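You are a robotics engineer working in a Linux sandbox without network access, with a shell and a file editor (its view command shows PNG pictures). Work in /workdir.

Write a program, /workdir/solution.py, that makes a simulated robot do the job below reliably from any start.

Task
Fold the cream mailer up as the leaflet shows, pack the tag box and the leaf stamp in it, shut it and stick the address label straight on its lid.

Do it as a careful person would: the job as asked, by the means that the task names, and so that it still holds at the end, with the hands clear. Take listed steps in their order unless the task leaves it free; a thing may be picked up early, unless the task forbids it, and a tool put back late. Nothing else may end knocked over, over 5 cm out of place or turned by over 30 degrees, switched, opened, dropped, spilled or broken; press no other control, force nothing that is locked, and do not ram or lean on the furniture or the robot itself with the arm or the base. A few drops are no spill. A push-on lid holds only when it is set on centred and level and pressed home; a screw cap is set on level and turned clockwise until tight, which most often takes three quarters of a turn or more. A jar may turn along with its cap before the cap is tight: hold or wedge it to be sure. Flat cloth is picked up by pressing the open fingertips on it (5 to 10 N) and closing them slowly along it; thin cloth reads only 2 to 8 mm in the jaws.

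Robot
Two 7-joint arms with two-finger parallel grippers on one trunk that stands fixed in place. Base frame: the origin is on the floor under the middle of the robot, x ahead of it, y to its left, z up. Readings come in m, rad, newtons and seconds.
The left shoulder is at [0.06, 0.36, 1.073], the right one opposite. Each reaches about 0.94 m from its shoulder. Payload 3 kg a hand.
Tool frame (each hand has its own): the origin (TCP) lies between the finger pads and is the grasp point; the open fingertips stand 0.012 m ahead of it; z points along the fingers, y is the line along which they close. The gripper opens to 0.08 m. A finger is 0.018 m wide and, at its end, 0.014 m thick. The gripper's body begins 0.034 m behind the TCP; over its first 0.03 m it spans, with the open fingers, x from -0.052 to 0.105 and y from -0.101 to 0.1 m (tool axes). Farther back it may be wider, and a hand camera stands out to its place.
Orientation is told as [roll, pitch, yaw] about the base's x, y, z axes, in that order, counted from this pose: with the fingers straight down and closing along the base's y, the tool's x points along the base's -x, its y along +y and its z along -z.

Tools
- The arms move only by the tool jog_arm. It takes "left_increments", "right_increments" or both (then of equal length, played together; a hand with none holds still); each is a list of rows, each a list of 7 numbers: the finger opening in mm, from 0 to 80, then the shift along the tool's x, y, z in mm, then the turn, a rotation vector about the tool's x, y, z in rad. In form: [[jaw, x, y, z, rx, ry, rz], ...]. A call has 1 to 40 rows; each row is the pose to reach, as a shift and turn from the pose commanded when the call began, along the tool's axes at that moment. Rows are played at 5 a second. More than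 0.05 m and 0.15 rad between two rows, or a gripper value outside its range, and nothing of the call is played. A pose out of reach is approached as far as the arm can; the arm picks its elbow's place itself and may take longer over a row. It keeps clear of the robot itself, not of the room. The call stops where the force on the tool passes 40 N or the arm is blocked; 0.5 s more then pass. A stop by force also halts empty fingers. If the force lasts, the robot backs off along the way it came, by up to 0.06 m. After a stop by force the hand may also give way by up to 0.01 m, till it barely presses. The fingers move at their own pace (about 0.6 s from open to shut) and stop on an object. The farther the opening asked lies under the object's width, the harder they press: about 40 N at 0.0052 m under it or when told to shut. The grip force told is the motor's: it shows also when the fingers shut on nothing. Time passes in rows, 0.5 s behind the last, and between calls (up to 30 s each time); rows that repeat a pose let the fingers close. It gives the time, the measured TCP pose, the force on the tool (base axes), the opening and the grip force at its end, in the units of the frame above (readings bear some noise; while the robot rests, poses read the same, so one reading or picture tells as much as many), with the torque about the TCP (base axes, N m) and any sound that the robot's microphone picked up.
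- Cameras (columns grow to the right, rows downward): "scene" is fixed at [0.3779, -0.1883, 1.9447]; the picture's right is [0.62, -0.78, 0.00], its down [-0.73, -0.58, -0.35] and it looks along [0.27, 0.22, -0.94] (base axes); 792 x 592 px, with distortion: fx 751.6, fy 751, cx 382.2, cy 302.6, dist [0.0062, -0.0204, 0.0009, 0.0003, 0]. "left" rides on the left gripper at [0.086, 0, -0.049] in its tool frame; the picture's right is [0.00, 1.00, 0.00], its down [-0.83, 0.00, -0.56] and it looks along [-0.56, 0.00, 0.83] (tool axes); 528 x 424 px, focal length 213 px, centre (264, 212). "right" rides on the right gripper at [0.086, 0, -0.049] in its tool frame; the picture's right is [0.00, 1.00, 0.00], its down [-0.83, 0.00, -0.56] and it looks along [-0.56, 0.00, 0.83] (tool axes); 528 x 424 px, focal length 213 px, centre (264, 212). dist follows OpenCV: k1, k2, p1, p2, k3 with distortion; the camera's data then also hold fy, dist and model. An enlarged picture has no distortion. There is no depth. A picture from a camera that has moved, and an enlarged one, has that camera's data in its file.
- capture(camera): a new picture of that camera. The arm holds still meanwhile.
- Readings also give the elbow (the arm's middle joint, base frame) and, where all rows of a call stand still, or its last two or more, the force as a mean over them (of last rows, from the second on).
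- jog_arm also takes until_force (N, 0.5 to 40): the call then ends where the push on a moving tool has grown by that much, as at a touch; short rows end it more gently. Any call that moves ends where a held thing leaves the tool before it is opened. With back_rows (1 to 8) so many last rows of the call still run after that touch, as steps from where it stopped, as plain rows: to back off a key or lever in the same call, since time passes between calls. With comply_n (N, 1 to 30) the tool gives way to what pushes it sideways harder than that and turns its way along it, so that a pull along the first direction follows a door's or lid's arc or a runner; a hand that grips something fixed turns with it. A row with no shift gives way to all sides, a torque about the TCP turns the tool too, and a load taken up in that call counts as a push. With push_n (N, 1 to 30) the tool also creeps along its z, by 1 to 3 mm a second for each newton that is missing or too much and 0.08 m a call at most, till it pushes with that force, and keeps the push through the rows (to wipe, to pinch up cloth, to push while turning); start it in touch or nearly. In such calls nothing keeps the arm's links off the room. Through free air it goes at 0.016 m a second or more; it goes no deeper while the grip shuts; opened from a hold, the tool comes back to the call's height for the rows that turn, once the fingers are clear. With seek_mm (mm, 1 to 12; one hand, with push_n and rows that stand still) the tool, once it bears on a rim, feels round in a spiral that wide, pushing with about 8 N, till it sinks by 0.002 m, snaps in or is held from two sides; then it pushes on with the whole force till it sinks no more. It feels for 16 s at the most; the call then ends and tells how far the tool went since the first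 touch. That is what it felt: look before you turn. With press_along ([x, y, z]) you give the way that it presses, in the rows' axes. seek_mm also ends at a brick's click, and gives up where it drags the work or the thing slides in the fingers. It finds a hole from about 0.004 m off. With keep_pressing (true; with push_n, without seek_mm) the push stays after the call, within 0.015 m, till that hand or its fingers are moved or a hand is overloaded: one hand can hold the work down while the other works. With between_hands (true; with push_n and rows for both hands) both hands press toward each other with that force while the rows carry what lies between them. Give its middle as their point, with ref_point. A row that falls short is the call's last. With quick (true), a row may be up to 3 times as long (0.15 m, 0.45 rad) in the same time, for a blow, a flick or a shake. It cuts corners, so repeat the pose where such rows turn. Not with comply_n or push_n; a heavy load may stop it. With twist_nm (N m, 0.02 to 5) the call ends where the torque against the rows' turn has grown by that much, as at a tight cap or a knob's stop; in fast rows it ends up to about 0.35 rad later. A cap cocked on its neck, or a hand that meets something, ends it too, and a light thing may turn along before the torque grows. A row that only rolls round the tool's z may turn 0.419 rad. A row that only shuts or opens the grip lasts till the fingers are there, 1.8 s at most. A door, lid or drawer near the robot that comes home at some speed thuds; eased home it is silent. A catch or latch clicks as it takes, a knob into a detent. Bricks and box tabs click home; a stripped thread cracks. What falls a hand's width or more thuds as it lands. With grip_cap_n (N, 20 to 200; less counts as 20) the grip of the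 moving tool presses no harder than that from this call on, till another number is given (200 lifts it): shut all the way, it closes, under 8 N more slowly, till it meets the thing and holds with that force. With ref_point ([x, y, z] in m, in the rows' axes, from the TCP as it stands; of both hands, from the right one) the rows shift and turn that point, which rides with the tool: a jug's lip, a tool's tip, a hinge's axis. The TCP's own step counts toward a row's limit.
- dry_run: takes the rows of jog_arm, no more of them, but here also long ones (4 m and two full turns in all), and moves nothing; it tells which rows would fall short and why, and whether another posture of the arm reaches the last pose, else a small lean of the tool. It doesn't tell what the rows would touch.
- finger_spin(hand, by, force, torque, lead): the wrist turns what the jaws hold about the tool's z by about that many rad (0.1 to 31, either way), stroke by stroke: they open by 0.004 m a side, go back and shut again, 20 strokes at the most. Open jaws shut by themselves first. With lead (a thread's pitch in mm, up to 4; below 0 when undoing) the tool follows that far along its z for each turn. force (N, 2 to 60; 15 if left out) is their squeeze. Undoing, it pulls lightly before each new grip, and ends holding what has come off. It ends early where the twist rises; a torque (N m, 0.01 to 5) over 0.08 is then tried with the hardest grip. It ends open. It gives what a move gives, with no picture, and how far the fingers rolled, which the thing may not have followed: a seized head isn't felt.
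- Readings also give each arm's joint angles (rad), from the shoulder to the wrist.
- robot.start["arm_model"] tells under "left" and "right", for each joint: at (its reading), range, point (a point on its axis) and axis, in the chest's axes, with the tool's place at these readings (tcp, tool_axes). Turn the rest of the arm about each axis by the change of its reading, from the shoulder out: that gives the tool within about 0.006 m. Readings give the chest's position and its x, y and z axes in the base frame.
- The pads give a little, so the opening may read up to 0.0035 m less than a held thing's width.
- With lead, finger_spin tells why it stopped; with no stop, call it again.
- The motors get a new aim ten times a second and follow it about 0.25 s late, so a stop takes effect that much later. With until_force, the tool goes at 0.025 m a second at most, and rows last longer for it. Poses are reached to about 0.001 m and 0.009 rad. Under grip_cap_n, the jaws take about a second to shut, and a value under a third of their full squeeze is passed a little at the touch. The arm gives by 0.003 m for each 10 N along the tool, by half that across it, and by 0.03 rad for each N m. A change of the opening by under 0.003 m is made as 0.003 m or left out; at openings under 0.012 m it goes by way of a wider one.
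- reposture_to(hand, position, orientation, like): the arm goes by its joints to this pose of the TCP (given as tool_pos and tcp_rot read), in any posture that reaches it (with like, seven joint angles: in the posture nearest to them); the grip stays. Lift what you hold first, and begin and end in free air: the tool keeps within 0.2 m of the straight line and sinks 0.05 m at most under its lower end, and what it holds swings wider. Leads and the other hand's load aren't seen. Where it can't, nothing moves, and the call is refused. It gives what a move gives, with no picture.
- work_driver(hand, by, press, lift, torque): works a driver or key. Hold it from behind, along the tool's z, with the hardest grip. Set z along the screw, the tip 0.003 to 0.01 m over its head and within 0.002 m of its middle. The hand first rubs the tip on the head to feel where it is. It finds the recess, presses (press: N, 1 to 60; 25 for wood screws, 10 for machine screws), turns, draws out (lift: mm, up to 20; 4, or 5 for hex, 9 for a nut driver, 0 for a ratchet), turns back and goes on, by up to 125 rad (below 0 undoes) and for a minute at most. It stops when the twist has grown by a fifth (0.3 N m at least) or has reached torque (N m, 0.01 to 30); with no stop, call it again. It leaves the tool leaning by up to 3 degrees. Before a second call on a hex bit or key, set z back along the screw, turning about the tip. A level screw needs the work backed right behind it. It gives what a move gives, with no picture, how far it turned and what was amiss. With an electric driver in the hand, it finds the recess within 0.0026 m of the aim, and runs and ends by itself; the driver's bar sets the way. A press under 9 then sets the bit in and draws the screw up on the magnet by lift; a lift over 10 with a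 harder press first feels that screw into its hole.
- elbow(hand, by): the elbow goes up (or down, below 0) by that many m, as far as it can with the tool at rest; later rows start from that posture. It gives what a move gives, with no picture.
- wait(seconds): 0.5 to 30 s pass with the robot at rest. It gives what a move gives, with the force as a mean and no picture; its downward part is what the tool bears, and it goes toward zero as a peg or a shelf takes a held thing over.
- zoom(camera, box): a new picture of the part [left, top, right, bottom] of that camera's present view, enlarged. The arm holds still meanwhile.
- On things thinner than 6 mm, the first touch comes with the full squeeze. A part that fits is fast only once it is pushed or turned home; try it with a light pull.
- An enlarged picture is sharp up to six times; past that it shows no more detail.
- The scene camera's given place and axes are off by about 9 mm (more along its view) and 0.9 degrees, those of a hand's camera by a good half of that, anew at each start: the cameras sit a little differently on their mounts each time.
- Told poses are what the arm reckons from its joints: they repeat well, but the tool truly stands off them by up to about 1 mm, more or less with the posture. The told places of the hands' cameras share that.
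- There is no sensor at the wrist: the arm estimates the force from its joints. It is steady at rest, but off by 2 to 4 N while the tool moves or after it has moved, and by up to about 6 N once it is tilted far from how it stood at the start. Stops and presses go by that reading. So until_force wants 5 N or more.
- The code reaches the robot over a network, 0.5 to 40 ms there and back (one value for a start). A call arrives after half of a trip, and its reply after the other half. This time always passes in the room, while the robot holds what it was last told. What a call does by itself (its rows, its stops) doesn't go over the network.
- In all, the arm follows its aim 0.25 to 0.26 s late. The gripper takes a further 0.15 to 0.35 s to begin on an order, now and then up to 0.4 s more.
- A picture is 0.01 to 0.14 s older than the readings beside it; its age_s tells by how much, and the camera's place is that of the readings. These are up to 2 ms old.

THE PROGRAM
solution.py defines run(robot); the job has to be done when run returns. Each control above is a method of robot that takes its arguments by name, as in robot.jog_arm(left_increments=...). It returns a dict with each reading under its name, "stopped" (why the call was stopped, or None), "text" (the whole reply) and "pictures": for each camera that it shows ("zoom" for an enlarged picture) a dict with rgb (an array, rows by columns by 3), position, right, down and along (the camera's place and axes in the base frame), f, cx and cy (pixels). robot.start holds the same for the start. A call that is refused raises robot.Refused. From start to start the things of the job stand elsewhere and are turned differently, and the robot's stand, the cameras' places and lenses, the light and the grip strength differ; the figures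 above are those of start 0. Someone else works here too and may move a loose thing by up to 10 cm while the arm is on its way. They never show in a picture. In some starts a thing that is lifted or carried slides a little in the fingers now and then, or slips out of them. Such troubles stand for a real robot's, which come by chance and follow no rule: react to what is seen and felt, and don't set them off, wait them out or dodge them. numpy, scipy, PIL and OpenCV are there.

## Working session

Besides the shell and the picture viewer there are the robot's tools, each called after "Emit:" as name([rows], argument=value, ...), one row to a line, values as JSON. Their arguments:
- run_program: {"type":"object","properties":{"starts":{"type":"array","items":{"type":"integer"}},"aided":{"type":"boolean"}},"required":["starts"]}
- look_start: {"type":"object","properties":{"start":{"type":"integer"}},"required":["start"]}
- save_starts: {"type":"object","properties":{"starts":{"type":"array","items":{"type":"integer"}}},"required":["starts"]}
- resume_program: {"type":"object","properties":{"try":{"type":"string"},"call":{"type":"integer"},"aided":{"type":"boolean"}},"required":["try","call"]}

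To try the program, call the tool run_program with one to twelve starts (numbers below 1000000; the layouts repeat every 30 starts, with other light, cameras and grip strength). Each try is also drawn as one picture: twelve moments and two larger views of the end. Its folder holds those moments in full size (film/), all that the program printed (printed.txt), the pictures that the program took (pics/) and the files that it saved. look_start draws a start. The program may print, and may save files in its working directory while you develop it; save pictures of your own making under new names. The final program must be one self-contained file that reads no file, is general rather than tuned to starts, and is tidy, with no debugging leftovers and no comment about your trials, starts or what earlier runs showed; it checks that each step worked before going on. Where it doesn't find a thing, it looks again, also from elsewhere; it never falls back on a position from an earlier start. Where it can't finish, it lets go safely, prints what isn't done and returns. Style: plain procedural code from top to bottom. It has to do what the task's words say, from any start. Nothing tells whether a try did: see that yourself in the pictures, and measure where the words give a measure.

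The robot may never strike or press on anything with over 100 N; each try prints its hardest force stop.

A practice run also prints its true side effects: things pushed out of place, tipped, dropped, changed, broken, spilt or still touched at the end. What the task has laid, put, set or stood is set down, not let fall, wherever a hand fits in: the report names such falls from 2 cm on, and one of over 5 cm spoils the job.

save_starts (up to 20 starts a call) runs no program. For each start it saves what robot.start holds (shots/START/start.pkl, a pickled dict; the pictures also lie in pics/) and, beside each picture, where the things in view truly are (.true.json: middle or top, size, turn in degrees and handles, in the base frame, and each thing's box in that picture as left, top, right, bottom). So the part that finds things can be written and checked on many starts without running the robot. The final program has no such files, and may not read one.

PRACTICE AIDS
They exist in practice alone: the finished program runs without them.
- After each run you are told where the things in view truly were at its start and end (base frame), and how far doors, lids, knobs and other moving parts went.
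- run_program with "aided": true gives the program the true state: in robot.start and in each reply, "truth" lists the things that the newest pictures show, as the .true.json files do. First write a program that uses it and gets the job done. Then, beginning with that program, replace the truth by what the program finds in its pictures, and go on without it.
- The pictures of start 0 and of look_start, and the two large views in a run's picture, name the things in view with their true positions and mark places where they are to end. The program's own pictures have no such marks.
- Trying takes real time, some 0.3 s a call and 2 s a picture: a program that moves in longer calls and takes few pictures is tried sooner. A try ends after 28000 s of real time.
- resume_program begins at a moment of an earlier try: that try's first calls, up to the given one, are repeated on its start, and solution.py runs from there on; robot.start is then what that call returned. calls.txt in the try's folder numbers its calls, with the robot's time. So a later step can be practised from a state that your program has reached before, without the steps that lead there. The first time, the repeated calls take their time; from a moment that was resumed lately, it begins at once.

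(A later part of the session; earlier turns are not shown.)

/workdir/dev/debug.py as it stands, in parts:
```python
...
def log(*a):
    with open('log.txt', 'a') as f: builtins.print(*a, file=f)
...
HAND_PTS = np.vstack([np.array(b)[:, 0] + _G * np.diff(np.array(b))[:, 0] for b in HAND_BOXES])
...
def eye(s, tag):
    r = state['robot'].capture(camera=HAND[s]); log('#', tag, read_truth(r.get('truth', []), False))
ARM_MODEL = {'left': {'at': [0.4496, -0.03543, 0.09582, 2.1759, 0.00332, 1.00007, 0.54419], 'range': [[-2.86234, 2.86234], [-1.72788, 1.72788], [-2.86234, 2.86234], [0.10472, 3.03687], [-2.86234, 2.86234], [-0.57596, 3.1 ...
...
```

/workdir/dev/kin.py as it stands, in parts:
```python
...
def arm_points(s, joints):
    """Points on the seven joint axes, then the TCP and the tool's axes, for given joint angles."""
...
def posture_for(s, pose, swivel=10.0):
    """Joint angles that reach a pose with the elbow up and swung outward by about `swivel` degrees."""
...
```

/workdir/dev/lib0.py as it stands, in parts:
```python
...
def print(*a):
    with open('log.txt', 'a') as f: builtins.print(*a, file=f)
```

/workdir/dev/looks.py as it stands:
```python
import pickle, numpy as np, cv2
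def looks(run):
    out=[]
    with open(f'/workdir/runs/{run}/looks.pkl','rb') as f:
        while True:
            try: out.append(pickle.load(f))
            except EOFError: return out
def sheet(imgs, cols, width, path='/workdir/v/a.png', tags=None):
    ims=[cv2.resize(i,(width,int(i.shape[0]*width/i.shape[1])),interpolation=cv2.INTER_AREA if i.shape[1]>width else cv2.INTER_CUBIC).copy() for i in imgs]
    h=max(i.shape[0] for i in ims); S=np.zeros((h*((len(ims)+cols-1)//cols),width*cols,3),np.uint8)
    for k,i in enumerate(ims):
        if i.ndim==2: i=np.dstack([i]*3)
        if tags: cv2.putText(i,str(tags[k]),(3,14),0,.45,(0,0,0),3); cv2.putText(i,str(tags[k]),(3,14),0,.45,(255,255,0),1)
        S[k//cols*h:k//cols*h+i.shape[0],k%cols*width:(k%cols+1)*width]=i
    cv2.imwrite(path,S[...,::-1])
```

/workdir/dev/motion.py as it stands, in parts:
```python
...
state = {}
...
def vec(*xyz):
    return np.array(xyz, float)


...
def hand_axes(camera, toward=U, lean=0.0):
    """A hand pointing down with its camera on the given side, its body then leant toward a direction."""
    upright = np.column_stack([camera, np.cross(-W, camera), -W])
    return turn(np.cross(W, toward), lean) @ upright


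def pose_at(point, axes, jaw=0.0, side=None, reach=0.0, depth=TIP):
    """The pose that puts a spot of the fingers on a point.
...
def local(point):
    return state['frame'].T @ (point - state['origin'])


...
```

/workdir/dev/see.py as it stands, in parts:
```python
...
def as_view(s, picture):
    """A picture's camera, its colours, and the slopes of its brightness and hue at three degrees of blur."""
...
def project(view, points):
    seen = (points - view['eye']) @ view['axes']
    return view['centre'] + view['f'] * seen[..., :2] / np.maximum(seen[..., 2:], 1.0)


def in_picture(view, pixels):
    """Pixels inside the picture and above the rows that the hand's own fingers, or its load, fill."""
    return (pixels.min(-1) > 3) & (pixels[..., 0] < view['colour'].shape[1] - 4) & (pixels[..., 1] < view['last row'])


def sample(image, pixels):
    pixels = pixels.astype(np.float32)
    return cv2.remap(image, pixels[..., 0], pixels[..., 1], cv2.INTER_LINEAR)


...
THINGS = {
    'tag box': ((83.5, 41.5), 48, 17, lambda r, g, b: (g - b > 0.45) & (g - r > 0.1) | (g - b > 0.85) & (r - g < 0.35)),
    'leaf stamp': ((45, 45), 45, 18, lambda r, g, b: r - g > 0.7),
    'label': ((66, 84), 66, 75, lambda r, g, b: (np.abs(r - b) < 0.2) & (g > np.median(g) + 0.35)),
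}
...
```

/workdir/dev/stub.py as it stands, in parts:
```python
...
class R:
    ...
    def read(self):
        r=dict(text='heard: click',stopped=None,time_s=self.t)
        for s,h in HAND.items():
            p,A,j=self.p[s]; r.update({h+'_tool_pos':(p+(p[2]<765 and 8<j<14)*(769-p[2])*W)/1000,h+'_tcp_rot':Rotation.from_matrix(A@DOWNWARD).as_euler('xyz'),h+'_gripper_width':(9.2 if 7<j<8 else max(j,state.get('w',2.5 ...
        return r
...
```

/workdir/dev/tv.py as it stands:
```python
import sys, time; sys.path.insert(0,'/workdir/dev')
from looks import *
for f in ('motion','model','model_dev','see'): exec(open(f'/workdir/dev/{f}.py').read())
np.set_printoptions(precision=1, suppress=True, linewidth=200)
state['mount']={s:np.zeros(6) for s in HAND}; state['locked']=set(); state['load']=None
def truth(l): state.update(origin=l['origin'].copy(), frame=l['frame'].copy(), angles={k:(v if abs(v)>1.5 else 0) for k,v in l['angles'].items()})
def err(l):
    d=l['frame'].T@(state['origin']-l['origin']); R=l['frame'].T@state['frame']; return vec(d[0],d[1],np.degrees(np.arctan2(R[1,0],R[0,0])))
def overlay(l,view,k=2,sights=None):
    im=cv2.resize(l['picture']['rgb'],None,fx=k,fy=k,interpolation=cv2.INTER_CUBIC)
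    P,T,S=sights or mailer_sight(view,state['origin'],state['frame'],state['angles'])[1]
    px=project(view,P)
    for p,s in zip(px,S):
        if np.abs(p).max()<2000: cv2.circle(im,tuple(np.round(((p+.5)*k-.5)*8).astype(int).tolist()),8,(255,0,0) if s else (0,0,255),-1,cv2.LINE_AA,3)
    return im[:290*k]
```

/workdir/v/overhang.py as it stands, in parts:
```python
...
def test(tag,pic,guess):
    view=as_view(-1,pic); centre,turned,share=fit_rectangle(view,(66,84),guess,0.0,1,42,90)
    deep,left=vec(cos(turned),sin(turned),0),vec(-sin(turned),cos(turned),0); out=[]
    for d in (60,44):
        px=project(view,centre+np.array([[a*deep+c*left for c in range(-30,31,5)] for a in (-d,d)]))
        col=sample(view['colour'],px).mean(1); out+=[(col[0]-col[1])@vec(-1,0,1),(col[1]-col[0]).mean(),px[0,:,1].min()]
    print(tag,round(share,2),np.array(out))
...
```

View /workdir/runs/068_start329/film.png

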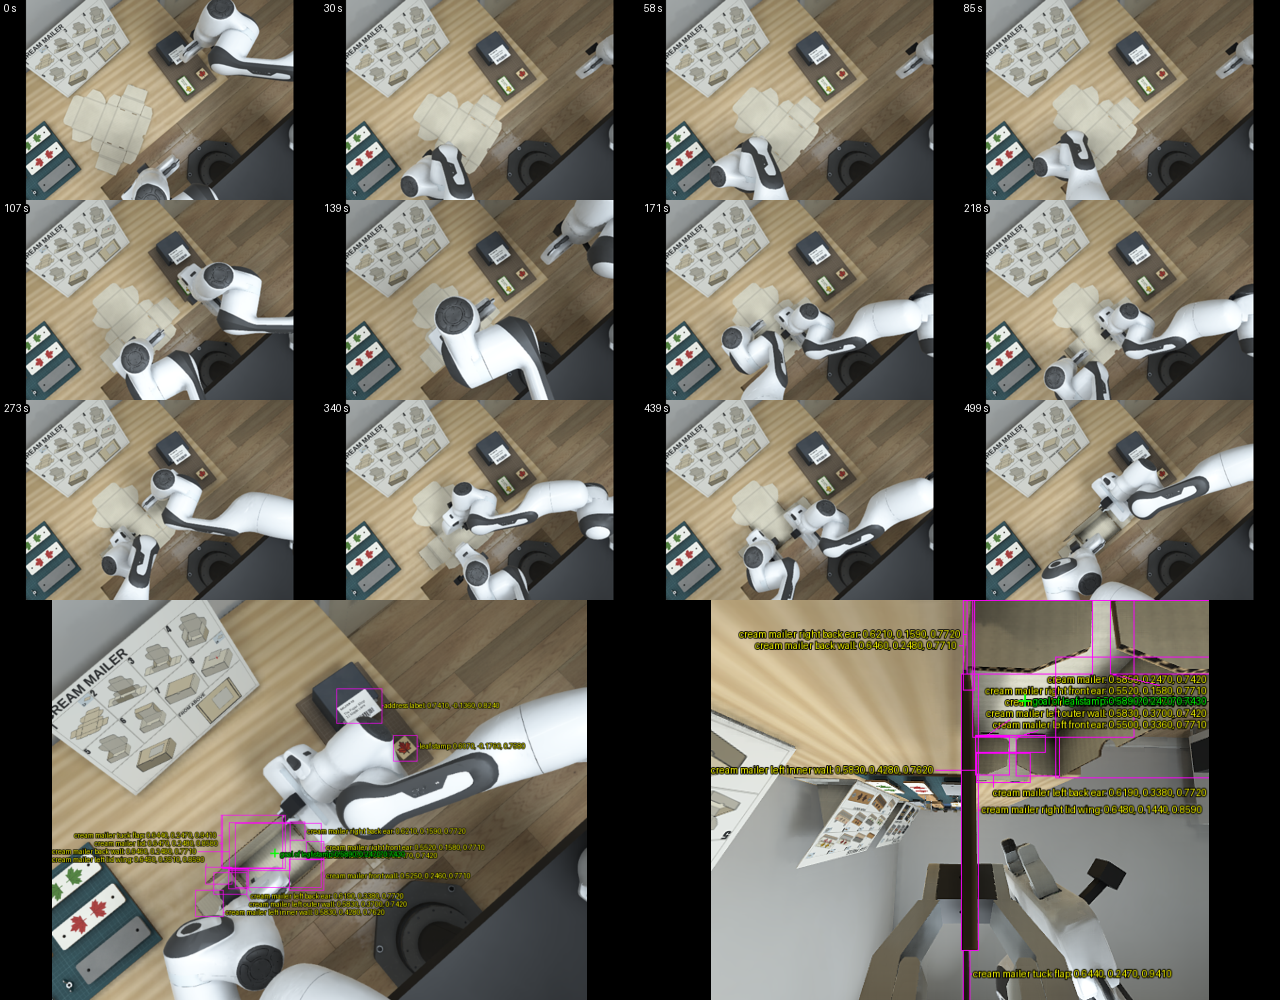

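```bash
cd /workdir && cat dev/arms.py dev/kin.py; for r in 067_start329 067_start389 063_start144 057_start119 057_start107 057_start90 067_start321; do a=$(grep -A1 "== raise the back" runs/$r/log.txt | tail -1 | awk '{print substr($1,2)}'); echo "## $r $a"; awk -v a=$a '{t=substr($1,2)+0; if (t>=a+8 && t<=a+48) printf "%s %s | ", $1, $2}' runs/$r/arms.txt; echo; done
```

```text
# offline: reach, joint margins and arm distance over the whole job.  usage: arms.py x y packx packy swivel
import sys
src=open('/workdir/dev/stub.py').read().replace("run(r); regain(); print('ok')","").replace("def attempt(*a): _a(*a); print('   t',round(r.t))","")
exec(src); exec(open('/workdir/dev/kin.py').read())
import re as _re
ARM_MODEL=eval(_re.search(r"ARM_MODEL = (.*)",open('/workdir/dev/debug.py').read()).group(1))
dbg=open('/workdir/dev/debug.py').read(); exec(dbg[dbg.index('HAND_BOXES ='):dbg.index('def arm_text')])
x,y,px,py,sw=map(float,sys.argv[1:6]); rec=[]
def log(*a): pass
def trace(b):
    f=sys._getframe(1); names=[]
    while f: names.append((f.f_code.co_name,f.f_lineno)); f=f.f_back
    where=[n for n in names if n[0] not in ('play','move','move_both','travel','jaws','trace','attempt','run','<module>','take_hold','let_go','bear_down','lift_off','settle','press')]
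    n=len(next(iter(b.values())))
    for k in sorted({n-1,*range(n-1,-1,-5)}): rec.append((where[0],{s:b[s][k] if s in b else state['aim'][s] for s in HAND}))
_sv=survey
def survey():
    _sv(); state['place']=vec(x,y,TABLE); state['packing place']=vec(px,py,TABLE); state['board']=vec(px+100,py-300,BOARD_TOP); rec.clear()
r=R(); run(r)
state['arms']=ARM_MODEL; state['chest']=vec(0,0,1073),np.eye(3)
def ik(s,pose,sw):
    # wrist centre by fixed-point iteration: elbow on its circle at the given swivel
    S=vec(60,s*360,1073); z=pose[1][:,2]; top=pose[0]-207*z; E=S+300*W
    for _ in range(25):
        d=E-top; d=unit(d-(d@z)*z); Wc=top+88*d; D=np.linalg.norm(Wc-S); al=unit(Wc-S); out=s*unit(np.cross(W,al)); up=s*np.cross(al,out)
        a=(326.6**2-392.8**2+min(D,719)**2)/(2*min(D,719)); h=np.sqrt(max(326.6**2-a*a,0)); E=S+a*al+h*(cos(sw)*up+sin(sw)*out)
    fore=unit(Wc-E); q6=np.degrees(np.arctan2(fore@-d,fore@z))-12
    return S,E,Wc,top,pose[0]-100*z,D,q6
k=np.linspace(0,1,15)[:,None]; worst={}
for where,poses in rec:
    P={s:ik(s,poses[s],sw) for s in HAND}
    pts={s:np.vstack([a+k*(b-a) for a,b in ((P[s][1],P[s][2]),(P[s][2],P[s][3]),(P[s][3],P[s][4]))]) for s in HAND}
    d=np.linalg.norm(pts[1][:,None]-pts[-1][None],axis=2); d[38:,:]+=35; d[:,38:]+=35
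    w=worst.setdefault(where,dict(arms=999,reach=0,gap=999))
    w['arms']=min(w['arms'],d.min()); w['reach']=max(w['reach'],P[1][5],P[-1][5])
    if np.linalg.norm(poses[1][0]-poses[-1][0])<260: w['gap']=min(w['gap'],hand_gap(poses[1],poses[-1]))
print(sys.argv[1:],'; '.join(f"{w[0]}:{w[1]} "+' '.join(f'{n}={v[n]:.0f}' for n,bad in (('arms',v['arms']<205),('reach',v['reach']>690),('gap',v['gap']<10)) if bad) for w,v in worst.items() if v['arms']<205 or v['reach']>690 or v['gap']<10))


# ---------------------------------------------------------------- arm postures

def arm_points(s, joints):
    """Points on the seven joint axes, then the TCP and the tool's axes, for given joint angles."""
    model = state['arms'][HAND[s]]
    spin, shift, points = np.eye(3), np.zeros(3), []
    for angle, rest, point, axis in zip(joints, model['at'], model['point'], model['axis']):
        point = 1000 * np.array(point)
        points.append(spin @ point + shift)
        step = Rotation.from_rotvec(unit(axis) * (angle - rest)).as_matrix()
        spin, shift = spin @ step, spin @ (point - step @ point) + shift
    points.append(spin @ (1000 * np.array(model['tcp'])) + shift)
    origin, chest = state['chest']
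    return np.array(points) @ chest.T + origin, chest @ spin @ np.array(model['tool_axes']).T


def posture_for(s, pose, swivel=10.0):
    """Joint angles that reach a pose with the elbow up and swung outward by about `swivel` degrees."""
    limits = np.array(state['arms'][HAND[s]]['range'])

    def misfit(joints):
        points, axes = arm_points(s, joints)
        along = unit(points[4] - points[0])
        outward = s * unit(np.cross(W, along))
        elbow = points[3] - points[0]
        swung = np.degrees(np.arctan2(elbow @ outward, elbow @ (s * np.cross(along, outward))))
        twist = Rotation.from_matrix(axes.T @ pose[1]).as_rotvec()
        return np.r_[points[7] - pose[0], 300 * twist, 0.1 * (swung - swivel), 0.3 * joints[[0, 2, 4]]]

    fits = [least_squares(misfit, [0.2, 0.4, 0.0, 2.0, 0.0, 0.7, roll], bounds=(limits[:, 0] + 0.1, limits[:, 1] - 0.1), max_nfev=40) for roll in (0.0, -2.0)]
    return min(fits, key=lambda fit: fit.cost).x
## 067_start329 442
t451 sw5/-0.1,1.3,0.1 | t452 sw5/-0.1,1.3,0.1 | t453 sw5/-0.1,1.8,0.1 | t454 sw5/-0.1,1.8,0.1 | t458 sw1/-0.2,0.1,0.2 | t462 sw1/-0.2,0.1,0.2 | t465 sw5/-0.1,1.9,0.1 | t466 sw5/-0.0,1.9,0.1 | t469 sw-3/-0.2,-0.2,0.2 | t474 sw-3/-0.2,-0.2,0.2 | t476 sw-3/-0.2,-0.2,0.2 | t478 sw-3/-0.2,-0.2,0.2 | t480 sw-3/-0.2,-0.2,0.2 | t481 sw-3/-0.2,-0.2,0.2 | t482 sw-3/-0.2,-0.2,0.2 | t484 sw-3/-0.2,-0.2,0.2 | t485 sw-2/-0.2,-0.1,0.2 | t486 sw-2/-0.2,-0.1,0.2 | t487 sw0/-0.0,0.6,-0.1 | t490 sw7/0.6,0.6,-0.7 | 
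## 067_start389 480
t488 sw-2/0.1,1.3,0.0 | t489 sw-2/0.1,1.3,0.0 | t491 sw-2/0.1,1.8,0.0 | t492 sw-2/0.1,1.8,0.0 | t495 sw-1/0.1,0.1,-0.0 | t500 sw-1/0.1,0.1,-0.0 | t502 sw-2/0.1,1.8,0.0 | t504 sw-2/0.1,1.8,0.0 | t507 sw-1/0.1,-0.2,-0.0 | t512 sw-1/0.1,-0.2,-0.0 | t513 sw-1/0.1,-0.2,-0.0 | t515 sw-1/0.1,-0.2,-0.0 | t517 sw-1/0.1,-0.2,-0.0 | t518 sw-1/0.1,-0.2,-0.0 | t520 sw-1/0.1,-0.2,-0.0 | t521 sw-1/0.1,-0.2,-0.0 | t522 sw-1/0.1,-0.1,-0.0 | t523 sw-1/0.1,-0.1,-0.0 | t525 sw-2/0.0,0.6,-0.1 | t528 sw-2/0.8,0.7,-0.9 | 
## 063_start144 366
t375 sw23/-0.4,1.4,0.2 | t376 sw23/-0.4,1.4,0.2 | t377 sw24/-0.3,1.8,0.2 | t379 sw24/-0.3,1.8,0.2 | t382 sw10/-0.9,0.2,0.7 | t387 sw10/-0.9,0.2,0.7 | t389 sw25/-0.3,1.9,0.2 | t391 sw25/-0.3,1.9,0.2 | t394 sw-15/-1.3,-0.3,1.3 | t399 sw-15/-1.3,-0.3,1.3 | t400 sw-15/-1.3,-0.3,1.3 | t402 sw-15/-1.3,-0.3,1.3 | t404 sw-15/-1.3,-0.3,1.3 | t406 sw-15/-1.3,-0.3,1.3 | t407 sw-14/-1.3,-0.3,1.3 | t409 sw-13/-1.3,-0.3,1.3 | t410 sw-0/-1.2,-0.1,1.1 | t411 sw-0/-1.2,-0.1,1.1 | t413 sw8/-0.2,0.6,0.1 | 
## 057_start119 
t9 sw-1/0.0,1.3,0.3 | t10 sw-0/0.0,1.0,0.6 | t14 sw6/0.2,0.5,0.7 | t16 sw7/0.2,0.4,0.7 | t17 sw7/0.2,0.4,0.7 | t24 sw6/0.3,0.1,0.8 | t25 sw6/0.3,0.1,0.8 | t28 sw0/-0.0,1.0,0.8 | t32 sw-3/0.8,0.5,-0.5 | t33 sw-3/1.0,0.4,-0.7 | t34 sw-3/1.0,0.4,-0.7 | t38 sw-6/0.9,0.6,-0.6 | t38 sw-6/0.8,0.6,-0.6 | t42 sw1/-0.0,1.0,0.6 | t46 sw0/0.5,0.6,0.1 | t47 sw2/0.5,0.5,0.1 | t48 sw2/0.5,0.5,0.1 | 
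## 057_start107 431
t440 sw-0/0.1,1.3,0.1 | t441 sw-0/0.1,1.3,0.1 | t442 sw1/0.1,1.7,0.1 | t444 sw1/0.1,1.7,0.1 | t447 sw-3/0.0,0.1,0.2 | t452 sw-3/0.0,0.1,0.2 | t454 sw0/0.1,1.8,0.1 | t455 sw0/0.1,1.8,0.1 | t458 sw-5/0.0,-0.2,0.2 | t463 sw-5/0.0,-0.2,0.2 | t464 sw-5/0.0,-0.2,0.2 | t466 sw-5/0.0,-0.2,0.2 | t468 sw-5/0.0,-0.2,0.2 | t470 sw-5/0.0,-0.2,0.2 | t471 sw-5/0.0,-0.2,0.2 | t472 sw-5/0.0,-0.2,0.2 | t473 sw-5/0.0,-0.1,0.2 | t475 sw-3/0.1,0.6,0.0 | t478 sw-8/1.0,0.7,-0.9 | t479 sw-7/1.0,0.7,-0.9 | 
## 057_start90 363
t372 sw23/-0.4,1.3,0.3 | t373 sw23/-0.4,1.3,0.3 | t375 sw25/-0.3,1.8,0.3 | t376 sw25/-0.3,1.8,0.3 | t379 sw8/-0.8,0.2,0.8 | t384 sw8/-0.8,0.2,0.8 | t386 sw26/-0.3,1.8,0.3 | t388 sw26/-0.3,1.8,0.3 | t391 sw-22/-1.4,-0.3,1.6 | t396 sw-22/-1.4,-0.3,1.6 | t397 sw-22/-1.4,-0.3,1.6 | t400 sw-22/-1.4,-0.3,1.6 | t402 sw-22/-1.4,-0.3,1.6 | t404 sw-22/-1.4,-0.3,1.6 | t405 sw-21/-1.4,-0.3,1.6 | t407 sw-23/-1.3,-0.3,1.5 | t408 sw-3/-1.2,-0.1,1.2 | t409 sw3/-0.1,0.6,0.1 | 
## 067_start321 395
t404 sw-1/0.0,1.2,0.0 | t405 sw-1/0.0,1.2,0.0 | t406 sw-0/0.1,1.7,0.0 | t408 sw-0/0.0,1.7,0.0 | t411 sw-1/0.0,0.1,0.1 | t416 sw-1/0.0,0.1,0.1 | t418 sw0/0.0,1.7,0.0 | t419 sw0/0.0,1.7,0.0 | t422 sw-2/0.0,-0.2,0.1 | t427 sw-2/0.0,-0.2,0.1 | t428 sw-2/0.0,-0.2,0.1 | t430 sw-2/0.0,-0.2,0.1 | t432 sw-2/0.0,-0.2,0.1 | t434 sw-2/0.0,-0.2,0.1 | t435 sw-2/0.0,-0.2,0.1 | t436 sw-2/0.0,-0.2,0.1 | t437 sw-2/0.0,-0.1,0.1 | t438 sw-2/0.0,-0.1,0.1 | t440 sw0/-0.0,0.6,-0.0 | t443 sw-9/1.0,0.7,-1.0 | 
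```

View /workdir/runs/069_start321/pics/428_right.png

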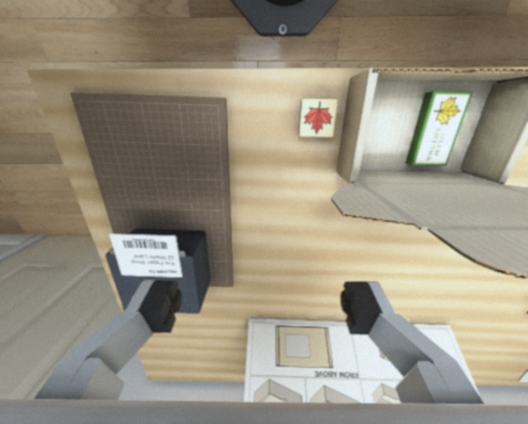

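```bash
cd /workdir && cat > v/flip.py <<'E'
import re,glob,collections
for run in sorted(glob.glob('runs/05[67]_*')+glob.glob('runs/06[37]_*')):
    try: arms=open(run+'/arms.txt').read().splitlines()
    except: continue
    steps=[]; name=None
    for l in open(run+'/log.txt'):
        if l.startswith('=='): name=l[3:].strip()
        m=re.match(r'  t(\d+) ',l)
        if m and name: steps.append((int(m[1]),name)); name=None
    out=collections.OrderedDict()
    for l in arms:
        t=int(l.split()[0][1:]); st=[n for a,n in steps if a<=t]; st=st[-1] if st else '?'
        for s,m in zip('LR',re.findall(r'sw(-?\d+)/(-?[\d.]+),(-?[\d.]+),(-?[\d.]+)',l)):
            sw,q5,q6,q7=map(float,m)
            if q6<0.25 and abs(q5)>0.8:
                k=(s,st[:22]); 
                if k not in out or abs(q5)>abs(out[k][1]): out[k]=(sw,q5,q6,t)
    print(run[5:],int(run.split('start')[1])%30,'; '.join(f'{k[0]} {k[1]} {v}' for k,v in out.items()))
E
python3 v/flip.py
cat > v/red.py <<'E'
exec(open('dev/tv.py').read())
import glob, copy
for run in sorted(glob.glob('runs/06[379]_*')):
    L=looks(run.split('/')[1]); out=[]
    for l in L:
        if l['kind']=='view_down_on' and l['names']==('leaf stamp',) or l['kind']=='look' and l['s']==-1 and 'leaf stamp' in l['true'] and abs(l['true']['leaf stamp']['centre'][1]*1000-l['origin'][1])<60:
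            state.update(copy.deepcopy(l['belief'])); view=as_view(l['s'],l['picture'])
            c=1000*vec(*l['true']['leaf stamp']['centre'])+9*W
            cells=np.stack(np.meshgrid(*(np.arange(-e,e,1.5) for e in (25,25)),[0.0]),-1)[:,:,0]+c
            px=project(view,cells); r,g,b=np.moveaxis(sample(view['colour'],px),-1,0); ok=in_picture(view,px)
            out.append(f"{l['kind'][0]}{view['eye'][2]-c[2]:.0f}:"+'/'.join(str(((r-g>th)&ok).sum()) for th in (.7,.6,.5,.4)))
    print(run[5:],*out[:6],flush=True)
E
python3 v/red.py
```

```text
056_start0 0 L stand the front wall u (-8.0, -1.1, -0.1, 253)
056_start33 3 L crease its right side (16.0, 1.1, 0.2, 236); L stand the front wall u (-13.0, 1.9, 0.0, 368)
056_start43 13 L slide it within reach (5.0, 1.1, 0.1, 25); L stand the front wall u (6.0, -1.2, 0.1, 285); R raise the back wall an (26.0, 1.0, 0.2, 442); L fold the right wing (-17.0, 1.5, 0.2, 758); L shut the lid (-12.0, 1.0, 0.2, 796)
056_start46 16 L slide it within reach (4.0, 1.0, 0.2, 24); L stand the front wall u (6.0, -1.1, 0.1, 237); L raise the back wall an (-1.0, -1.5, -0.1, 391)
056_start47 17 
056_start56 26 L raise the back wall an (-20.0, 2.1, 0.2, 497); R raise the back wall an (61.0, -1.2, 0.2, 511); L fold the right wing (-19.0, 1.4, 0.2, 807); L shut the lid (-15.0, 1.0, 0.2, 845)
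056_start59 29 
056_start61 1 L stand the front wall u (11.0, -1.9, 0.2, 327)
057_start102 12 L stand the front wall u (-1.0, -0.9, -0.0, 303); L fold the left front ea (-4.0, 1.1, 0.2, 404); R raise the back wall an (27.0, 1.1, 0.2, 468)
057_start103 13 L slide it within reach (7.0, 0.9, 0.2, 21); L stand the front wall u (0.0, -1.0, 0.0, 259); L raise the back wall an (24.0, -1.6, 0.2, 429); L fold the right wing (-1.0, 1.2, -0.0, 740)
057_start106 16 L slide it within reach (6.0, 0.9, 0.2, 20); L stand the front wall u (2.0, -0.9, 0.1, 232); L raise the back wall an (-22.0, 1.8, 0.2, 389)
057_start107 17 L stand the front wall u (-11.0, -1.1, -0.1, 334)
057_start115 25 L slide it within reach (7.0, 1.1, 0.1, 20); L raise the back wall an (14.0, -1.8, 0.1, 488); L fold the right wing (8.0, -1.4, 0.1, 790); L shut the lid (-3.0, -1.3, 0.0, 845)
057_start116 26 L stand the front wall u (-8.0, 1.6, 0.1, 332); L fold the left front ea (1.0, 0.9, 0.2, 452)
057_start117 27 L fold the left front ea (-5.0, 1.2, 0.2, 385); R raise the back wall an (28.0, 0.9, 0.2, 447)
057_start119 29 
057_start90 0 L stand the front wall u (-2.0, -1.6, 0.0, 264); L raise the back wall an (-22.0, -1.4, -0.3, 391)
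057_start93 3 L crease its right side (16.0, 1.1, 0.2, 222); L stand the front wall u (5.0, -0.9, 0.1, 329); R raise the back wall an (32.0, 1.0, 0.2, 492)
057_start97 7 L stand the front wall u (10.0, -2.1, 0.2, 306); L raise the back wall an (-10.0, -1.1, -0.2, 428)
057_start99 9 L stand the front wall u (6.0, -1.8, 0.2, 319); L raise the back wall an (11.0, -1.5, 0.2, 463); L fold the right wing (-0.0, -1.1, 0.0, 799)
063_start121 1 L stand the front wall u (15.0, -1.9, 0.2, 346); L raise the back wall an (20.0, -1.8, 0.2, 471); L lock the right side (21.0, 0.9, 0.2, 644); L fold the right wing (4.0, -1.2, 0.1, 805); L shut the lid (-6.0, -1.0, 0.0, 864)
063_start124 4 L stand the front wall u (11.0, -1.9, 0.2, 318); L raise the back wall an (19.0, -1.8, 0.2, 446); L lock the right side (18.0, 1.0, 0.2, 598); L fold the right wing (5.0, -1.2, 0.1, 756)
063_start125 5 L crease its right side (10.0, 1.2, 0.2, 180); L stand the front wall u (-3.0, -1.5, 0.1, 298); L raise the back wall an (10.0, -1.4, 0.2, 444); L fold the right wing (-2.0, -0.9, 0.0, 756)
063_start126 6 L stand the front wall u (0.0, -1.7, 0.1, 272); L raise the back wall an (2.0, -1.6, 0.0, 401)
063_start128 8 L stand the front wall u (11.0, -2.0, 0.2, 344); L raise the back wall an (19.0, -1.8, 0.2, 470); R raise the back wall an (24.0, 0.9, 0.2, 537); L fold the right wing (3.0, -1.3, 0.0, 825); L shut the lid (-6.0, -1.2, -0.1, 883)
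063_start130 10 L stand the front wall u (6.0, -1.8, 0.2, 291); L fold the right wing (-7.0, 0.9, 0.0, 802)
063_start131 11 L slide it within reach (-2.0, 1.3, 0.2, 21); L stand the front wall u (7.0, -1.9, 0.1, 274)
063_start136 16 L raise the back wall an (3.0, -1.9, -0.0, 401)
063_start138 18 L raise the back wall an (3.0, -1.9, -0.0, 427); L fold the right wing (-2.0, -1.0, -0.0, 776)
063_start143 23 L stand the front wall u (-8.0, -1.7, -0.0, 381); L raise the back wall an (8.0, -1.7, 0.1, 583)
063_start144 24 L stand the front wall u (10.0, -2.1, 0.2, 275); L raise the back wall an (-15.0, -1.3, -0.3, 394)
063_start149 29 L stand the front wall u (-20.0, -1.3, -0.3, 376)
067_start321 21 L stand the front wall u (10.0, -1.5, 0.2, 319); R raise the back wall an (27.0, 0.9, 0.2, 477)
067_start322 22 L stand the front wall u (5.0, -1.9, 0.1, 334)
067_start329 29 L stand the front wall u (-15.0, -1.2, -0.2, 340)
067_start343 13 L slide it within reach (5.0, 0.9, 0.2, 21); L stand the front wall u (27.0, 0.9, -0.6, 332); R raise the back wall an (24.0, 1.0, 0.2, 468); L raise the back wall an (22.0, -1.5, 0.2, 476); L fold the right wing (-2.0, 1.2, -0.0, 797)
067_start359 29 L raise the back wall an (3.0, -1.9, -0.0, 506); L fold the right wing (-0.0, -1.1, -0.0, 847); L shut the lid (-8.0, -1.0, -0.1, 908)
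067_start389 29 L stand the front wall u (-18.0, -1.2, -0.3, 377)
063_start121 v275:172/206/231/248 v181:184/222/240/258 l49:0/0/0/0 l186:170/209/230/246 l270:164/191/215/236 l271:170/195/219/240
063_start124 v290:186/210/233/259 v196:201/222/242/262 l60:0/0/0/0 l198:189/211/234/258 l282:171/188/221/244 l282:164/190/215/243
063_start125 v287:188/236/263/284 v187:198/237/258/274 l55:0/0/0/0 l193:222/251/271/292 l278:222/258/280/298 l278:223/264/279/298
063_start126 v281:187/221/240/261 v181:205/236/258/271 l48:0/0/0/0 l186:204/225/251/269 l272:184/207/236/252 l271:185/207/230/249
063_start128 v293:161/231/262/280 v194:200/240/269/279 l59:0/0/0/0 l197:214/251/275/295 l281:238/271/292/307 l281:233/282/298/313
063_start130 v291:180/223/242/266 v191:192/235/254/272 l58:0/0/0/0 l196:198/231/248/266 l281:193/222/242/272 l280:192/222/243/263
063_start131 v275:164/214/236/248 v176:193/225/246/267 l42:0/0/0/0 l180:213/233/252/264 l265:185/210/227/252 l265:183/213/233/261
063_start136
063_start138 v286:116/182/216/234 v186:145/211/233/245 l53:0/0/0/0 l191:184/208/235/252 l276:156/188/207/232 l276:160/183/207/227
063_start143 v288:136/197/236/261 v187:180/230/253/265 v287:153/211/245/266 v188:177/225/254/270 l53:0/0/0/0 l191:200/242/271/281
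063_start144 v284:197/223/243/263 v189:213/234/249/268 l55:0/0/0/0 l192:195/219/237/262 l276:176/206/230/245 l276:183/202/229/249
063_start149 v279:189/228/258/272 v184:211/247/264/279 v280:191/229/253/272 v185:212/246/260/274 v279:94/147/163/175 v185:211/245/264/275
067_start321 v290:154/190/214/237 v190:187/207/229/248 l56:0/0/0/0 l193:171/195/218/238 l277:146/182/194/228 l277:147/176/197/225
067_start322 v294:210/248/269/296 v194:241/262/278/298 l59:0/0/0/0 l198:248/275/292/307 l281:240/267/293/313 l281:245/271/285/303
067_start329 v275:151/203/226/242 v179:188/229/242/253 l46:0/0/0/0 l185:164/209/223/243 l271:171/192/219/239 l271:167/198/212/241
067_start343 v294:180/231/248/270 v194:217/244/260/278 l59:0/0/0/0 l197:221/247/267/279 l279:195/223/251/277 l280:189/222/249/274
067_start359 v283:226/243/264/279 v188:236/255/264/280 l54:0/0/0/0 l192:215/241/270/284 l277:222/244/263/287 l276:219/243/267/288
067_start389 v282:94/179/211/236 v187:149/201/232/247 l52:0/0/0/0 l190:122/184/215/238 l275:151/178/209/224 l275:150/175/201/225
069_start321 v299:121/171/207/227 v287:0/0/0/0 v299:20/107/175/210 v299:0/0/0/0 v298:119/172/207/228 v287:0/0/0/0
```

```bash
cd /workdir && grep -h -B1 -A2 "out of reach.*row [0-9]* (row" runs/05[4-9]_*/log.txt runs/06*/log.txt | grep -B1 -A2 "([lr]F.*out of reach" | cut -c1-260 | head -70
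```

```text
  t488 R[  -6 -178   46] j2.6 (lF[-2 -1 16])
  t492 R[ -6 -95 106] e[  0.4 -21.5  -5.3] j2.6 (lF[-2  0 15]) sw10/0.8,0.6,-2.5 sw-19/0.1,1.5,0.9 arms172(1.9,2.9) GAP11 right hand out of reach, approached as far as the arm can: row 14 (row 14: the arm would meet the other arm; short by 0.009 m and 0.0 rad)
  t492 L[-59  63  50] e[0.6 0.8 2.7] F[-1  0 23] j2.9
# hold d[ 0.3 -0.9] dyaw -0.0 z2 tilt 1 F=90 Lfe=90 Li=91 Lo=90 Lt=88 Rbe=91 Rfe=90 Ri=33 Ro=74 Rt=4
--
  t320 L[-158   24   54] (rF[-1 -7 23])
  t321 L[-157   23   88] e[-18.9  -0.7 -36.6] (rF[-2 -6 24]) left hand out of reach, approached as far as the arm can: row 2 (row 2: joint 4 at its end (1 is at the shoulder); short by 0.036 m and 0.0 rad)
  t322 R[ 14 -31  20] e[ 5.4  0.7 12.9] F[ 0 -3  7] stopped in row 4 (right hand): force 42 N
look#29 l share 0.82 front=21 err[-0.6 -0.2 -0.4] true 21
--
  t612 R[  -6 -178   46] j2.5 (lF[-1 -3 17])
  t615 R[  -6 -104  104] e[ -0.  -30.2  -7.6] F[ 0 -7 -3] j2.5 (lF[-1 -2 18]) sw9/1.1,0.4,-2.7 sw15/-0.5,1.2,1.3 arms163(1.9,2.9) GAP11 right hand out of reach, approached as far as the arm can: row 12 (row 12: the arm would meet the other arm; short by 0.005 
  t616 L[-57  63  52] e[0.6 0.5 4.8] F[ 1 -3 37] j2.8 (rF[-1 -5 -4])
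# hold d[1.9 0.5] dyaw -0.1 z1 tilt 1 F=90 Lfe=90 Li=91 Lo=90 Lt=88 Rbe=90 Rfe=88 Ri=44 Ro=65 Rt=3
--
  t568 R[  -6 -180   49] e[ 0.3 -1.1  2.4] F[-2 -2  6] j2.5 (lF[-1  1 12])
  t570 R[  -6 -105  105] e[  0.3 -31.3  -6.2] j2.5 (lF[-2  1 12]) sw-8/1.2,0.8,-2.6 sw-14/0.0,1.3,0.9 arms166(1.9,2.9) GAP12 right hand out of reach, approached as far as the arm can: row 12 (row 12: the arm would meet the other arm; short by 0.005 m and 0.0 r
  t571 L[-57  63  51] e[0.8 0.9 4.3] F[-4  3 24] j2.9
# hold d[1.3 1.1] dyaw 0.1 z1 tilt 0 F=90 Lfe=90 Li=101 Lo=90 Lt=78 Rbe=90 Rfe=90 Ri=49 Ro=59 Rt=6
--
  t795 R[  -7 -177   46] e[-0.7  2.4  0.3] F[0 4 0] j2.8 (lF[-2 -4 13])
  t798 R[  -6 -103  105] e[  0.4 -29.1  -6.4] F[ 1  2 -4] j2.8 (lF[-4 -1 16]) sw-5/1.3,0.7,-2.6 sw-13/-0.0,1.2,0.8 arms167(1.9,2.9) GAP12 right hand out of reach, approached as far as the arm can: row 12 (row 12: the arm would meet the other arm; short by 0.00
  t798 L[-57  63  51] e[0.7 0.3 3.5] F[-3 -3 26] j2.9
# hold d[1.4 0.2] dyaw -0.5 z4 tilt 2 F=91 Lfe=90 Li=102 Lo=90 Lt=78 Rbe=90 Rfe=88 Ri=39 Ro=68 Rt=3
--
   floor 0.5 height 0.6 slack -6.54
  t340 L[-110   25   50] e[-8.2  0.8 -4.4] F[-8  2  0] (rF[-2 -3 21]) sw-96/1.9,1.6,-2.1 sw28/0.0,0.7,-2.4 arms182(3.9,3.9) GAP11 left hand out of reach, approached as far as the arm can: row 8 (row 8: the arm would meet the other arm; short by 0.007 m and 0.0
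  t342 R[ 16 -30  20] e[ 6.2  1.1 13.6] F[ 0 -2  5] stopped in row 4 (right hand): force 42 N
  t343 L[-109   25   50] (rF[-1 -1  6]) left hand out of reach, approached as far as the arm can: row 1
  t344 L[-109   25   50] e[-7.2  1.1 -4.4] (rF[-1 -1  6]) sw-92/1.8,1.5,-2.1 sw28/0.0,0.7,-2.4 arms184(3.9,3.9) GAP14 left hand out of reach, approached as far as the arm can: row 1 (row 1: the arm would meet the other arm; short by 0.009 m and 0.0 rad)
  t344 L[-109   25   50] (rF[-1 -1  6]) left hand out of reach, approached as far as the arm can: row 1
  t345 L[-109   25   50] e[-7.2  1.1 -4.4] (rF[-1 -1  6]) sw-92/1.8,1.5,-2.1 sw28/0.0,0.7,-2.4 arms184(3.9,3.9) GAP14 left hand out of reach, approached as far as the arm can: row 1 (row 1: the arm would meet the other arm; short by 0.009 m and 0.0 rad)
  t346 L[-109   25   50] (rF[-1 -1  6]) left hand out of reach, approached as far as the arm can: row 1
  t347 L[-109   25   50] e[-7.2  1.1 -4.4] (rF[-1 -1  6]) sw-92/1.8,1.5,-2.1 sw28/0.0,0.7,-2.4 arms184(3.9,3.9) GAP15 left hand out of reach, approached as far as the arm can: row 1 (row 1: the arm would meet the other arm; short by 0.009 m and 0.0 rad)
  t348 L[-109   25   50] (rF[-1 -1  6]) left hand out of reach, approached as far as the arm can: row 1
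  t348 L[-109   25   50] e[-7.2  1.1 -4.4] (rF[-1 -1  6]) sw-92/1.8,1.5,-2.1 sw28/0.0,0.7,-2.4 arms184(3.9,3.9) GAP14 left hand out of reach, approached as far as the arm can: row 1 (row 1: the arm would meet the other arm; short by 0.009 m and 0.0 rad)
# hold d[10.  -1.5] dyaw -2.9 z0 tilt 0 F=15 Lbe=91 Rbe=91 Ri=42
  t353 L[-159   25   53] (rF[-1 -2  6])
--
stops so far: 1, the hardest at 40 N
  t495 L[ -6  90 158] e[ 23.6 -59.9  -1.7] ea23.8 j69.6 (rF[ 5  2 15]) sw-30/-1.9,-0.6,2.1 sw35/0.3,0.4,-1.5 arms273(3.9,3.9) left hand out of reach, approached as far as the arm can: row 3 (row 3: joint 6, 7 at its end (1 is at the shoulder); short by 0.021 m
  t496 R[ 57 -88 157] e[ 1.6 -0.1 10.4] F[ 4  1 35] j2.8 sw-30/-1.9,-0.6,2.1 sw36/0.3,0.4,-1.5 arms275(3.9,3.9)
  t497 L[ -8  92 158] e[ 21.8 -57.8  -2. ] ea23.3 j69.6 (rF[ 4  1 34]) sw-30/-1.9,-0.6,2.1 sw36/0.3,0.4,-1.5 arms277(3.9,3.9) left hand out of reach, approached as far as the arm can: row 1 (row 1: joint 6, 7 at its end (1 is at the shoulder); short by 0.02 m 
  t498 R[ 58 -87 157] e[ 2.4  0.8 10.2] j2.8 sw-30/-1.9,-0.6,2.1 sw36/0.3,0.3,-1.5 arms276(3.9,3.9) stopped in row 3 (right hand): force 45 N
  t499 L[ -8  92 158] j69.6 sw-30/-1.9,-0.6,2.1 sw36/0.3,0.3,-1.5 arms277(3.9,3.9) left hand out of reach, approached as far as the arm can: row 1
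```

```bash
cd /workdir && cat > v/red2.py <<'E'
exec(open('dev/tv.py').read())
import glob, copy
def biggest(view,middle,extent,th,avoid):
    cells=np.stack(np.meshgrid(*(np.arange(-e,e,1.5) for e in extent),[0.0]),-1)[:,:,0]+middle
    px=project(view,cells); r,g,b=np.moveaxis(sample(view['colour'],px),-1,0)
    mask=(r-g>th)&in_picture(view,px)
    if avoid is not None: mask&=np.linalg.norm(cells[...,:2]-avoid[:2],axis=2)>40
    _,p=cv2.connectedComponents(cv2.dilate(mask.astype(np.uint8),np.ones((7,7),np.uint8)))
    return np.bincount(p[mask],minlength=1).max()
for run in sorted(glob.glob('runs/057_*')+glob.glob('runs/06[379]_*')):
    L=looks(run.split('/')[1]); a=np.zeros(4,int); b=np.zeros(4,int); TH=(.6,.55,.5,.45)
    for l in L:
        state.update(copy.deepcopy(l['belief']))
        if l['kind']=='view_down_on' and l['names']!=('label',) and 'leaf stamp' in l['true']:
            view=as_view(l['s'],l['picture']); c=1000*vec(*l['true']['leaf stamp']['centre'])+9*W
            a=np.maximum(a,[biggest(view,vec(*view['eye'][:2],c[2]),(200,180),th,c) for th in TH])
        if l['kind']=='look' and l['angles'].get('lid',0)>80:
            view=as_view(l['s'],l['picture'])
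            b=np.maximum(b,[biggest(view,l['origin']+20*W,(52,80),th,None) for th in TH])
    print(run[5:],'others',a,'lid',b,flush=True)
E
python3 v/red2.py
```

```text
057_start102 others [0 0 0 0] lid [0 0 0 0]
057_start103 others [0 0 0 0] lid [0 0 0 0]
057_start106 others [0 0 0 0] lid [0 0 0 0]
057_start107 others [0 0 0 0] lid [0 0 0 0]
057_start115 others [0 0 0 0] lid [0 0 0 0]
057_start116 others [0 0 0 0] lid [0 0 0 0]
057_start117 others [0 0 0 0] lid [0 0 0 0]
057_start119 others [0 0 0 0] lid [0 0 0 0]
057_start90 others [0 0 0 0] lid [0 0 0 0]
057_start93 others [0 0 0 0] lid [0 0 0 0]
057_start97 others [0 0 0 0] lid [0 0 0 0]
057_start99 others [0 0 0 0] lid [0 0 0 0]
063_start121 others [0 0 0 0] lid [0 0 0 0]
063_start124 others [0 0 0 0] lid [0 0 0 0]
063_start125 others [0 0 0 0] lid [0 0 0 0]
063_start126 others [0 0 0 0] lid [0 0 0 0]
063_start128 others [0 0 0 0] lid [0 0 0 0]
063_start130 others [0 0 0 0] lid [0 0 0 0]
063_start131 others [0 0 0 0] lid [0 0 0 0]
063_start136 others [0 0 0 0] lid [0 0 0 0]
063_start138 others [0 0 0 0] lid [0 0 0 0]
063_start143 others [0 0 0 0] lid [0 0 0 0]
063_start144 others [0 0 0 0] lid [0 0 0 0]
063_start149 others [0 0 0 0] lid [0 0 0 0]
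067_start321 others [0 0 0 0] lid [0 0 0 0]
067_start322 others [0 0 1 2] lid [0 0 0 0]
067_start329 others [0 0 0 0] lid [0 0 0 0]
067_start343 others [0 0 0 0] lid [0 0 2 4]
067_start359 others [0 0 0 0] lid [0 0 0 0]
067_start389 others [0 0 0 0] lid [0 0 0 0]
069_start321 others [0 0 0 0] lid [0 0 0 0]
```

```bash
cd /workdir && cat > v/green.py <<'E'
exec(open('dev/tv.py').read())
import glob, copy
def biggest(view,middle,extent,test,avoid=None):
    cells=np.stack(np.meshgrid(*(np.arange(-e,e,1.5) for e in extent),[0.0]),-1)[:,:,0]+middle
    px=project(view,cells); mask=test(*np.moveaxis(sample(view['colour'],px),-1,0))&in_picture(view,px)
    if avoid is not None: mask&=np.linalg.norm(cells[...,:2]-avoid[:2],axis=2)>65
    _,p=cv2.connectedComponents(cv2.dilate(mask.astype(np.uint8),np.ones((7,7),np.uint8)))
    return np.bincount(p[mask],minlength=1).max()
T=[THINGS['tag box'][3], lambda r,g,b:(g-b>0.35)&(g-r>0.05)|(g-b>0.8)&(r-g<0.3)]
for run in sorted(glob.glob('runs/057_*')+glob.glob('runs/06[379]_*')):
    L=looks(run.split('/')[1]); out=[]; o=np.zeros(2,int)
    for l in L:
        state.update(copy.deepcopy(l['belief']))
        if 'tag box' not in l['true']: continue
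        c=1000*vec(*l['true']['tag box']['centre'])+9*W
        if l['kind']=='view_down_on' and l['names']==('tag box',):
            view=as_view(l['s'],l['picture']); out.append('v'+'/'.join(str(biggest(view,c,(55,55),t)) for t in T))
            o=np.maximum(o,[biggest(view,vec(*view['eye'][:2],c[2]),(200,140),t,c) for t in T])
        elif l['kind']=='look' and l['s']==-1 and l['names']==() and l['hands'][-1][2]>75 and l['angles'].get(('inner',-1),0)>85:
            view=as_view(l['s'],l['picture']); out.append('t'+'/'.join(str(biggest(view,l['origin']+20*W,(52,80),t)) for t in T))
    print(run[5:],*out[:7],'others',o,flush=True)
E
python3 v/green.py
cat > v/swing.py <<'E'
exec(open('dev/tv.py').read())
from scipy.optimize import least_squares
import re
dbg=open('dev/debug.py').read(); ARM_MODEL=eval(re.search(r"ARM_MODEL = (.*)",dbg).group(1)); exec(dbg[dbg.index('HAND_BOXES ='):dbg.index('def arm_text')]); exec(open('dev/kin.py').read())
state['arms']=ARM_MODEL; state['chest']=vec(0,0,1073),np.eye(3); state.update(origin=vec(586,247,740),frame=np.eye(3))
q0=np.array([0.529, 0.538, -0.702, 2.185, -1.857, -0.358, 1.925])
for goal in (pose_at(vec(-30,150,160),hand_axes(-U),depth=0),pose_at(vec(-30,150,260),hand_axes(-U),depth=0)):
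    q1=posture_for(1,goal,0); print(q1)
    for k in np.linspace(0,1,11):
        p,A=arm_points(1,q0+k*(q1-q0)); X=HAND_PTS@A.T+p[7]-state['origin']
        print(round(k,1),local(p[7]),'max u below 235:',X[X[:,2]<235][:,0].max().round() if (X[:,2]<235).any() else None,'min w',X[:,2].min().round())
E
python3 v/swing.py
```

```text
057_start102 v332/470 v413/509 t372/513 t367/548 others [0 0]
057_start103 v249/476 v379/495 t313/460 t342/488 others [0 0]
057_start106 others [0 0]
057_start107 v95/504 v331/481 t238/406 t240/402 others [0 0]
057_start115 v71/357 v238/409 t225/402 t282/389 others [0 0]
057_start116 v218/436 v361/482 v184/488 v419/530 t192/452 t364/530 others [0 0]
057_start117 v541/652 v559/625 t577/660 t630/754 others [1 1]
057_start119 others [0 0]
057_start90 v118/296 v325/545 t68/255 t166/328 others [0 0]
057_start93 v395/564 v458/550 t446/527 t464/626 others [0 0]
057_start97 v484/575 v538/612 t531/641 t571/674 others [0 0]
057_start99 v269/520 v396/537 t356/476 t344/471 t354/539 others [0 0]
063_start121 v115/430 v323/452 t208/458 t262/472 others [0 0]
063_start124 v212/427 v373/487 t123/374 t264/352 others [0 0]
063_start125 v451/578 v481/556 t499/555 t503/637 others [0 0]
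063_start126 v215/462 v387/495 t348/476 t367/531 others [0 0]
063_start128 v413/546 v483/577 t459/567 t562/632 others [1 1]
063_start130 v127/404 v353/454 t328/470 t292/466 others [0 0]
063_start131 v322/510 v397/506 t372/520 t431/565 others [0 0]
063_start136 v233/473 v350/483 v158/379 v417/521 v160/378 v421/523 v162/364 others [0 0]
063_start138 v130/373 v261/436 t300/446 t345/489 others [0 0]
063_start143 v166/473 v322/491 t357/521 t326/531 others [0 0]
063_start144 v247/462 v381/494 t162/403 t275/460 others [0 0]
063_start149 v477/606 v485/566 t406/553 t518/631 t504/641 t516/648 others [0 0]
067_start321 v21/254 v80/102 v82/337 t141/175 t202/303 others [0 0]
067_start322 v462/560 v490/554 t510/547 t550/607 others [0 0]
067_start329 v157/391 v317/447 t140/337 t306/444 others [0 0]
067_start343 v392/519 v455/554 t451/592 t487/640 others [0 0]
067_start359 v422/528 v439/509 t304/422 t398/484 others [0 0]
067_start389 v39/286 v61/83 v113/329 t118/273 t197/342 others [0 0]
069_start321 t177/343 others [0 0]
[-0.1  0.1 -0.   2.4  0.   0.6 -0.1]
0.0 [-5.5 90.1 95.7] max u below 235: 25.0 min w 81.0
0.1 [ 20.6  92.1 106.3] max u below 235: 47.0 min w 91.0
0.2 [ 41.  100.9 118.2] max u below 235: 65.0 min w 101.0
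0.3 [ 54.2 114.7 129.7] max u below 235: 78.0 min w 111.0
0.4 [ 59.6 130.7 139.4] max u below 235: 86.0 min w 121.0
0.5 [ 57.4 146.3 146.7] max u below 235: 88.0 min w 127.0
0.6 [ 48.2 159.2 151.6] max u below 235: 83.0 min w 132.0
0.7 [ 33.2 167.1 154.4] max u below 235: 74.0 min w 135.0
0.8 [ 14.  168.6 156. ] max u below 235: 59.0 min w 138.0
0.9 [ -7.6 162.9 157.4] max u below 235: 42.0 min w 142.0
1.0 [-30. 150. 160.] max u below 235: 22.0 min w 148.0
[-0.1 -0.1 -0.   2.3 -0.   0.9 -0.1]
0.0 [-5.5 90.1 95.7] max u below 235: 25.0 min w 81.0
0.1 [ 29.2  95.3 116.7] max u below 235: 54.0 min w 101.0
0.2 [ 55.5 108.6 140.4] max u below 235: 77.0 min w 118.0
0.3 [ 71.8 127.1 163.8] max u below 235: 93.0 min w 138.0
0.4 [ 77.8 147.4 185.1] max u below 235: 96.0 min w 161.0
0.5 [ 74.  165.9 203.1] max u below 235: 95.0 min w 182.0
0.6 [ 61.8 179.5 217.6] max u below 235: 85.0 min w 197.0
0.7 [ 43.2 185.8 229.2] max u below 235: 60.0 min w 209.0
0.8 [ 20.4 183.1 239.1] max u below 235: 35.0 min w 221.0
0.9 [ -4.6 171.  248.8] max u below 235: 7.0 min w 233.0
1.0 [-30. 150. 260.] max u below 235: None min w 248.0
```

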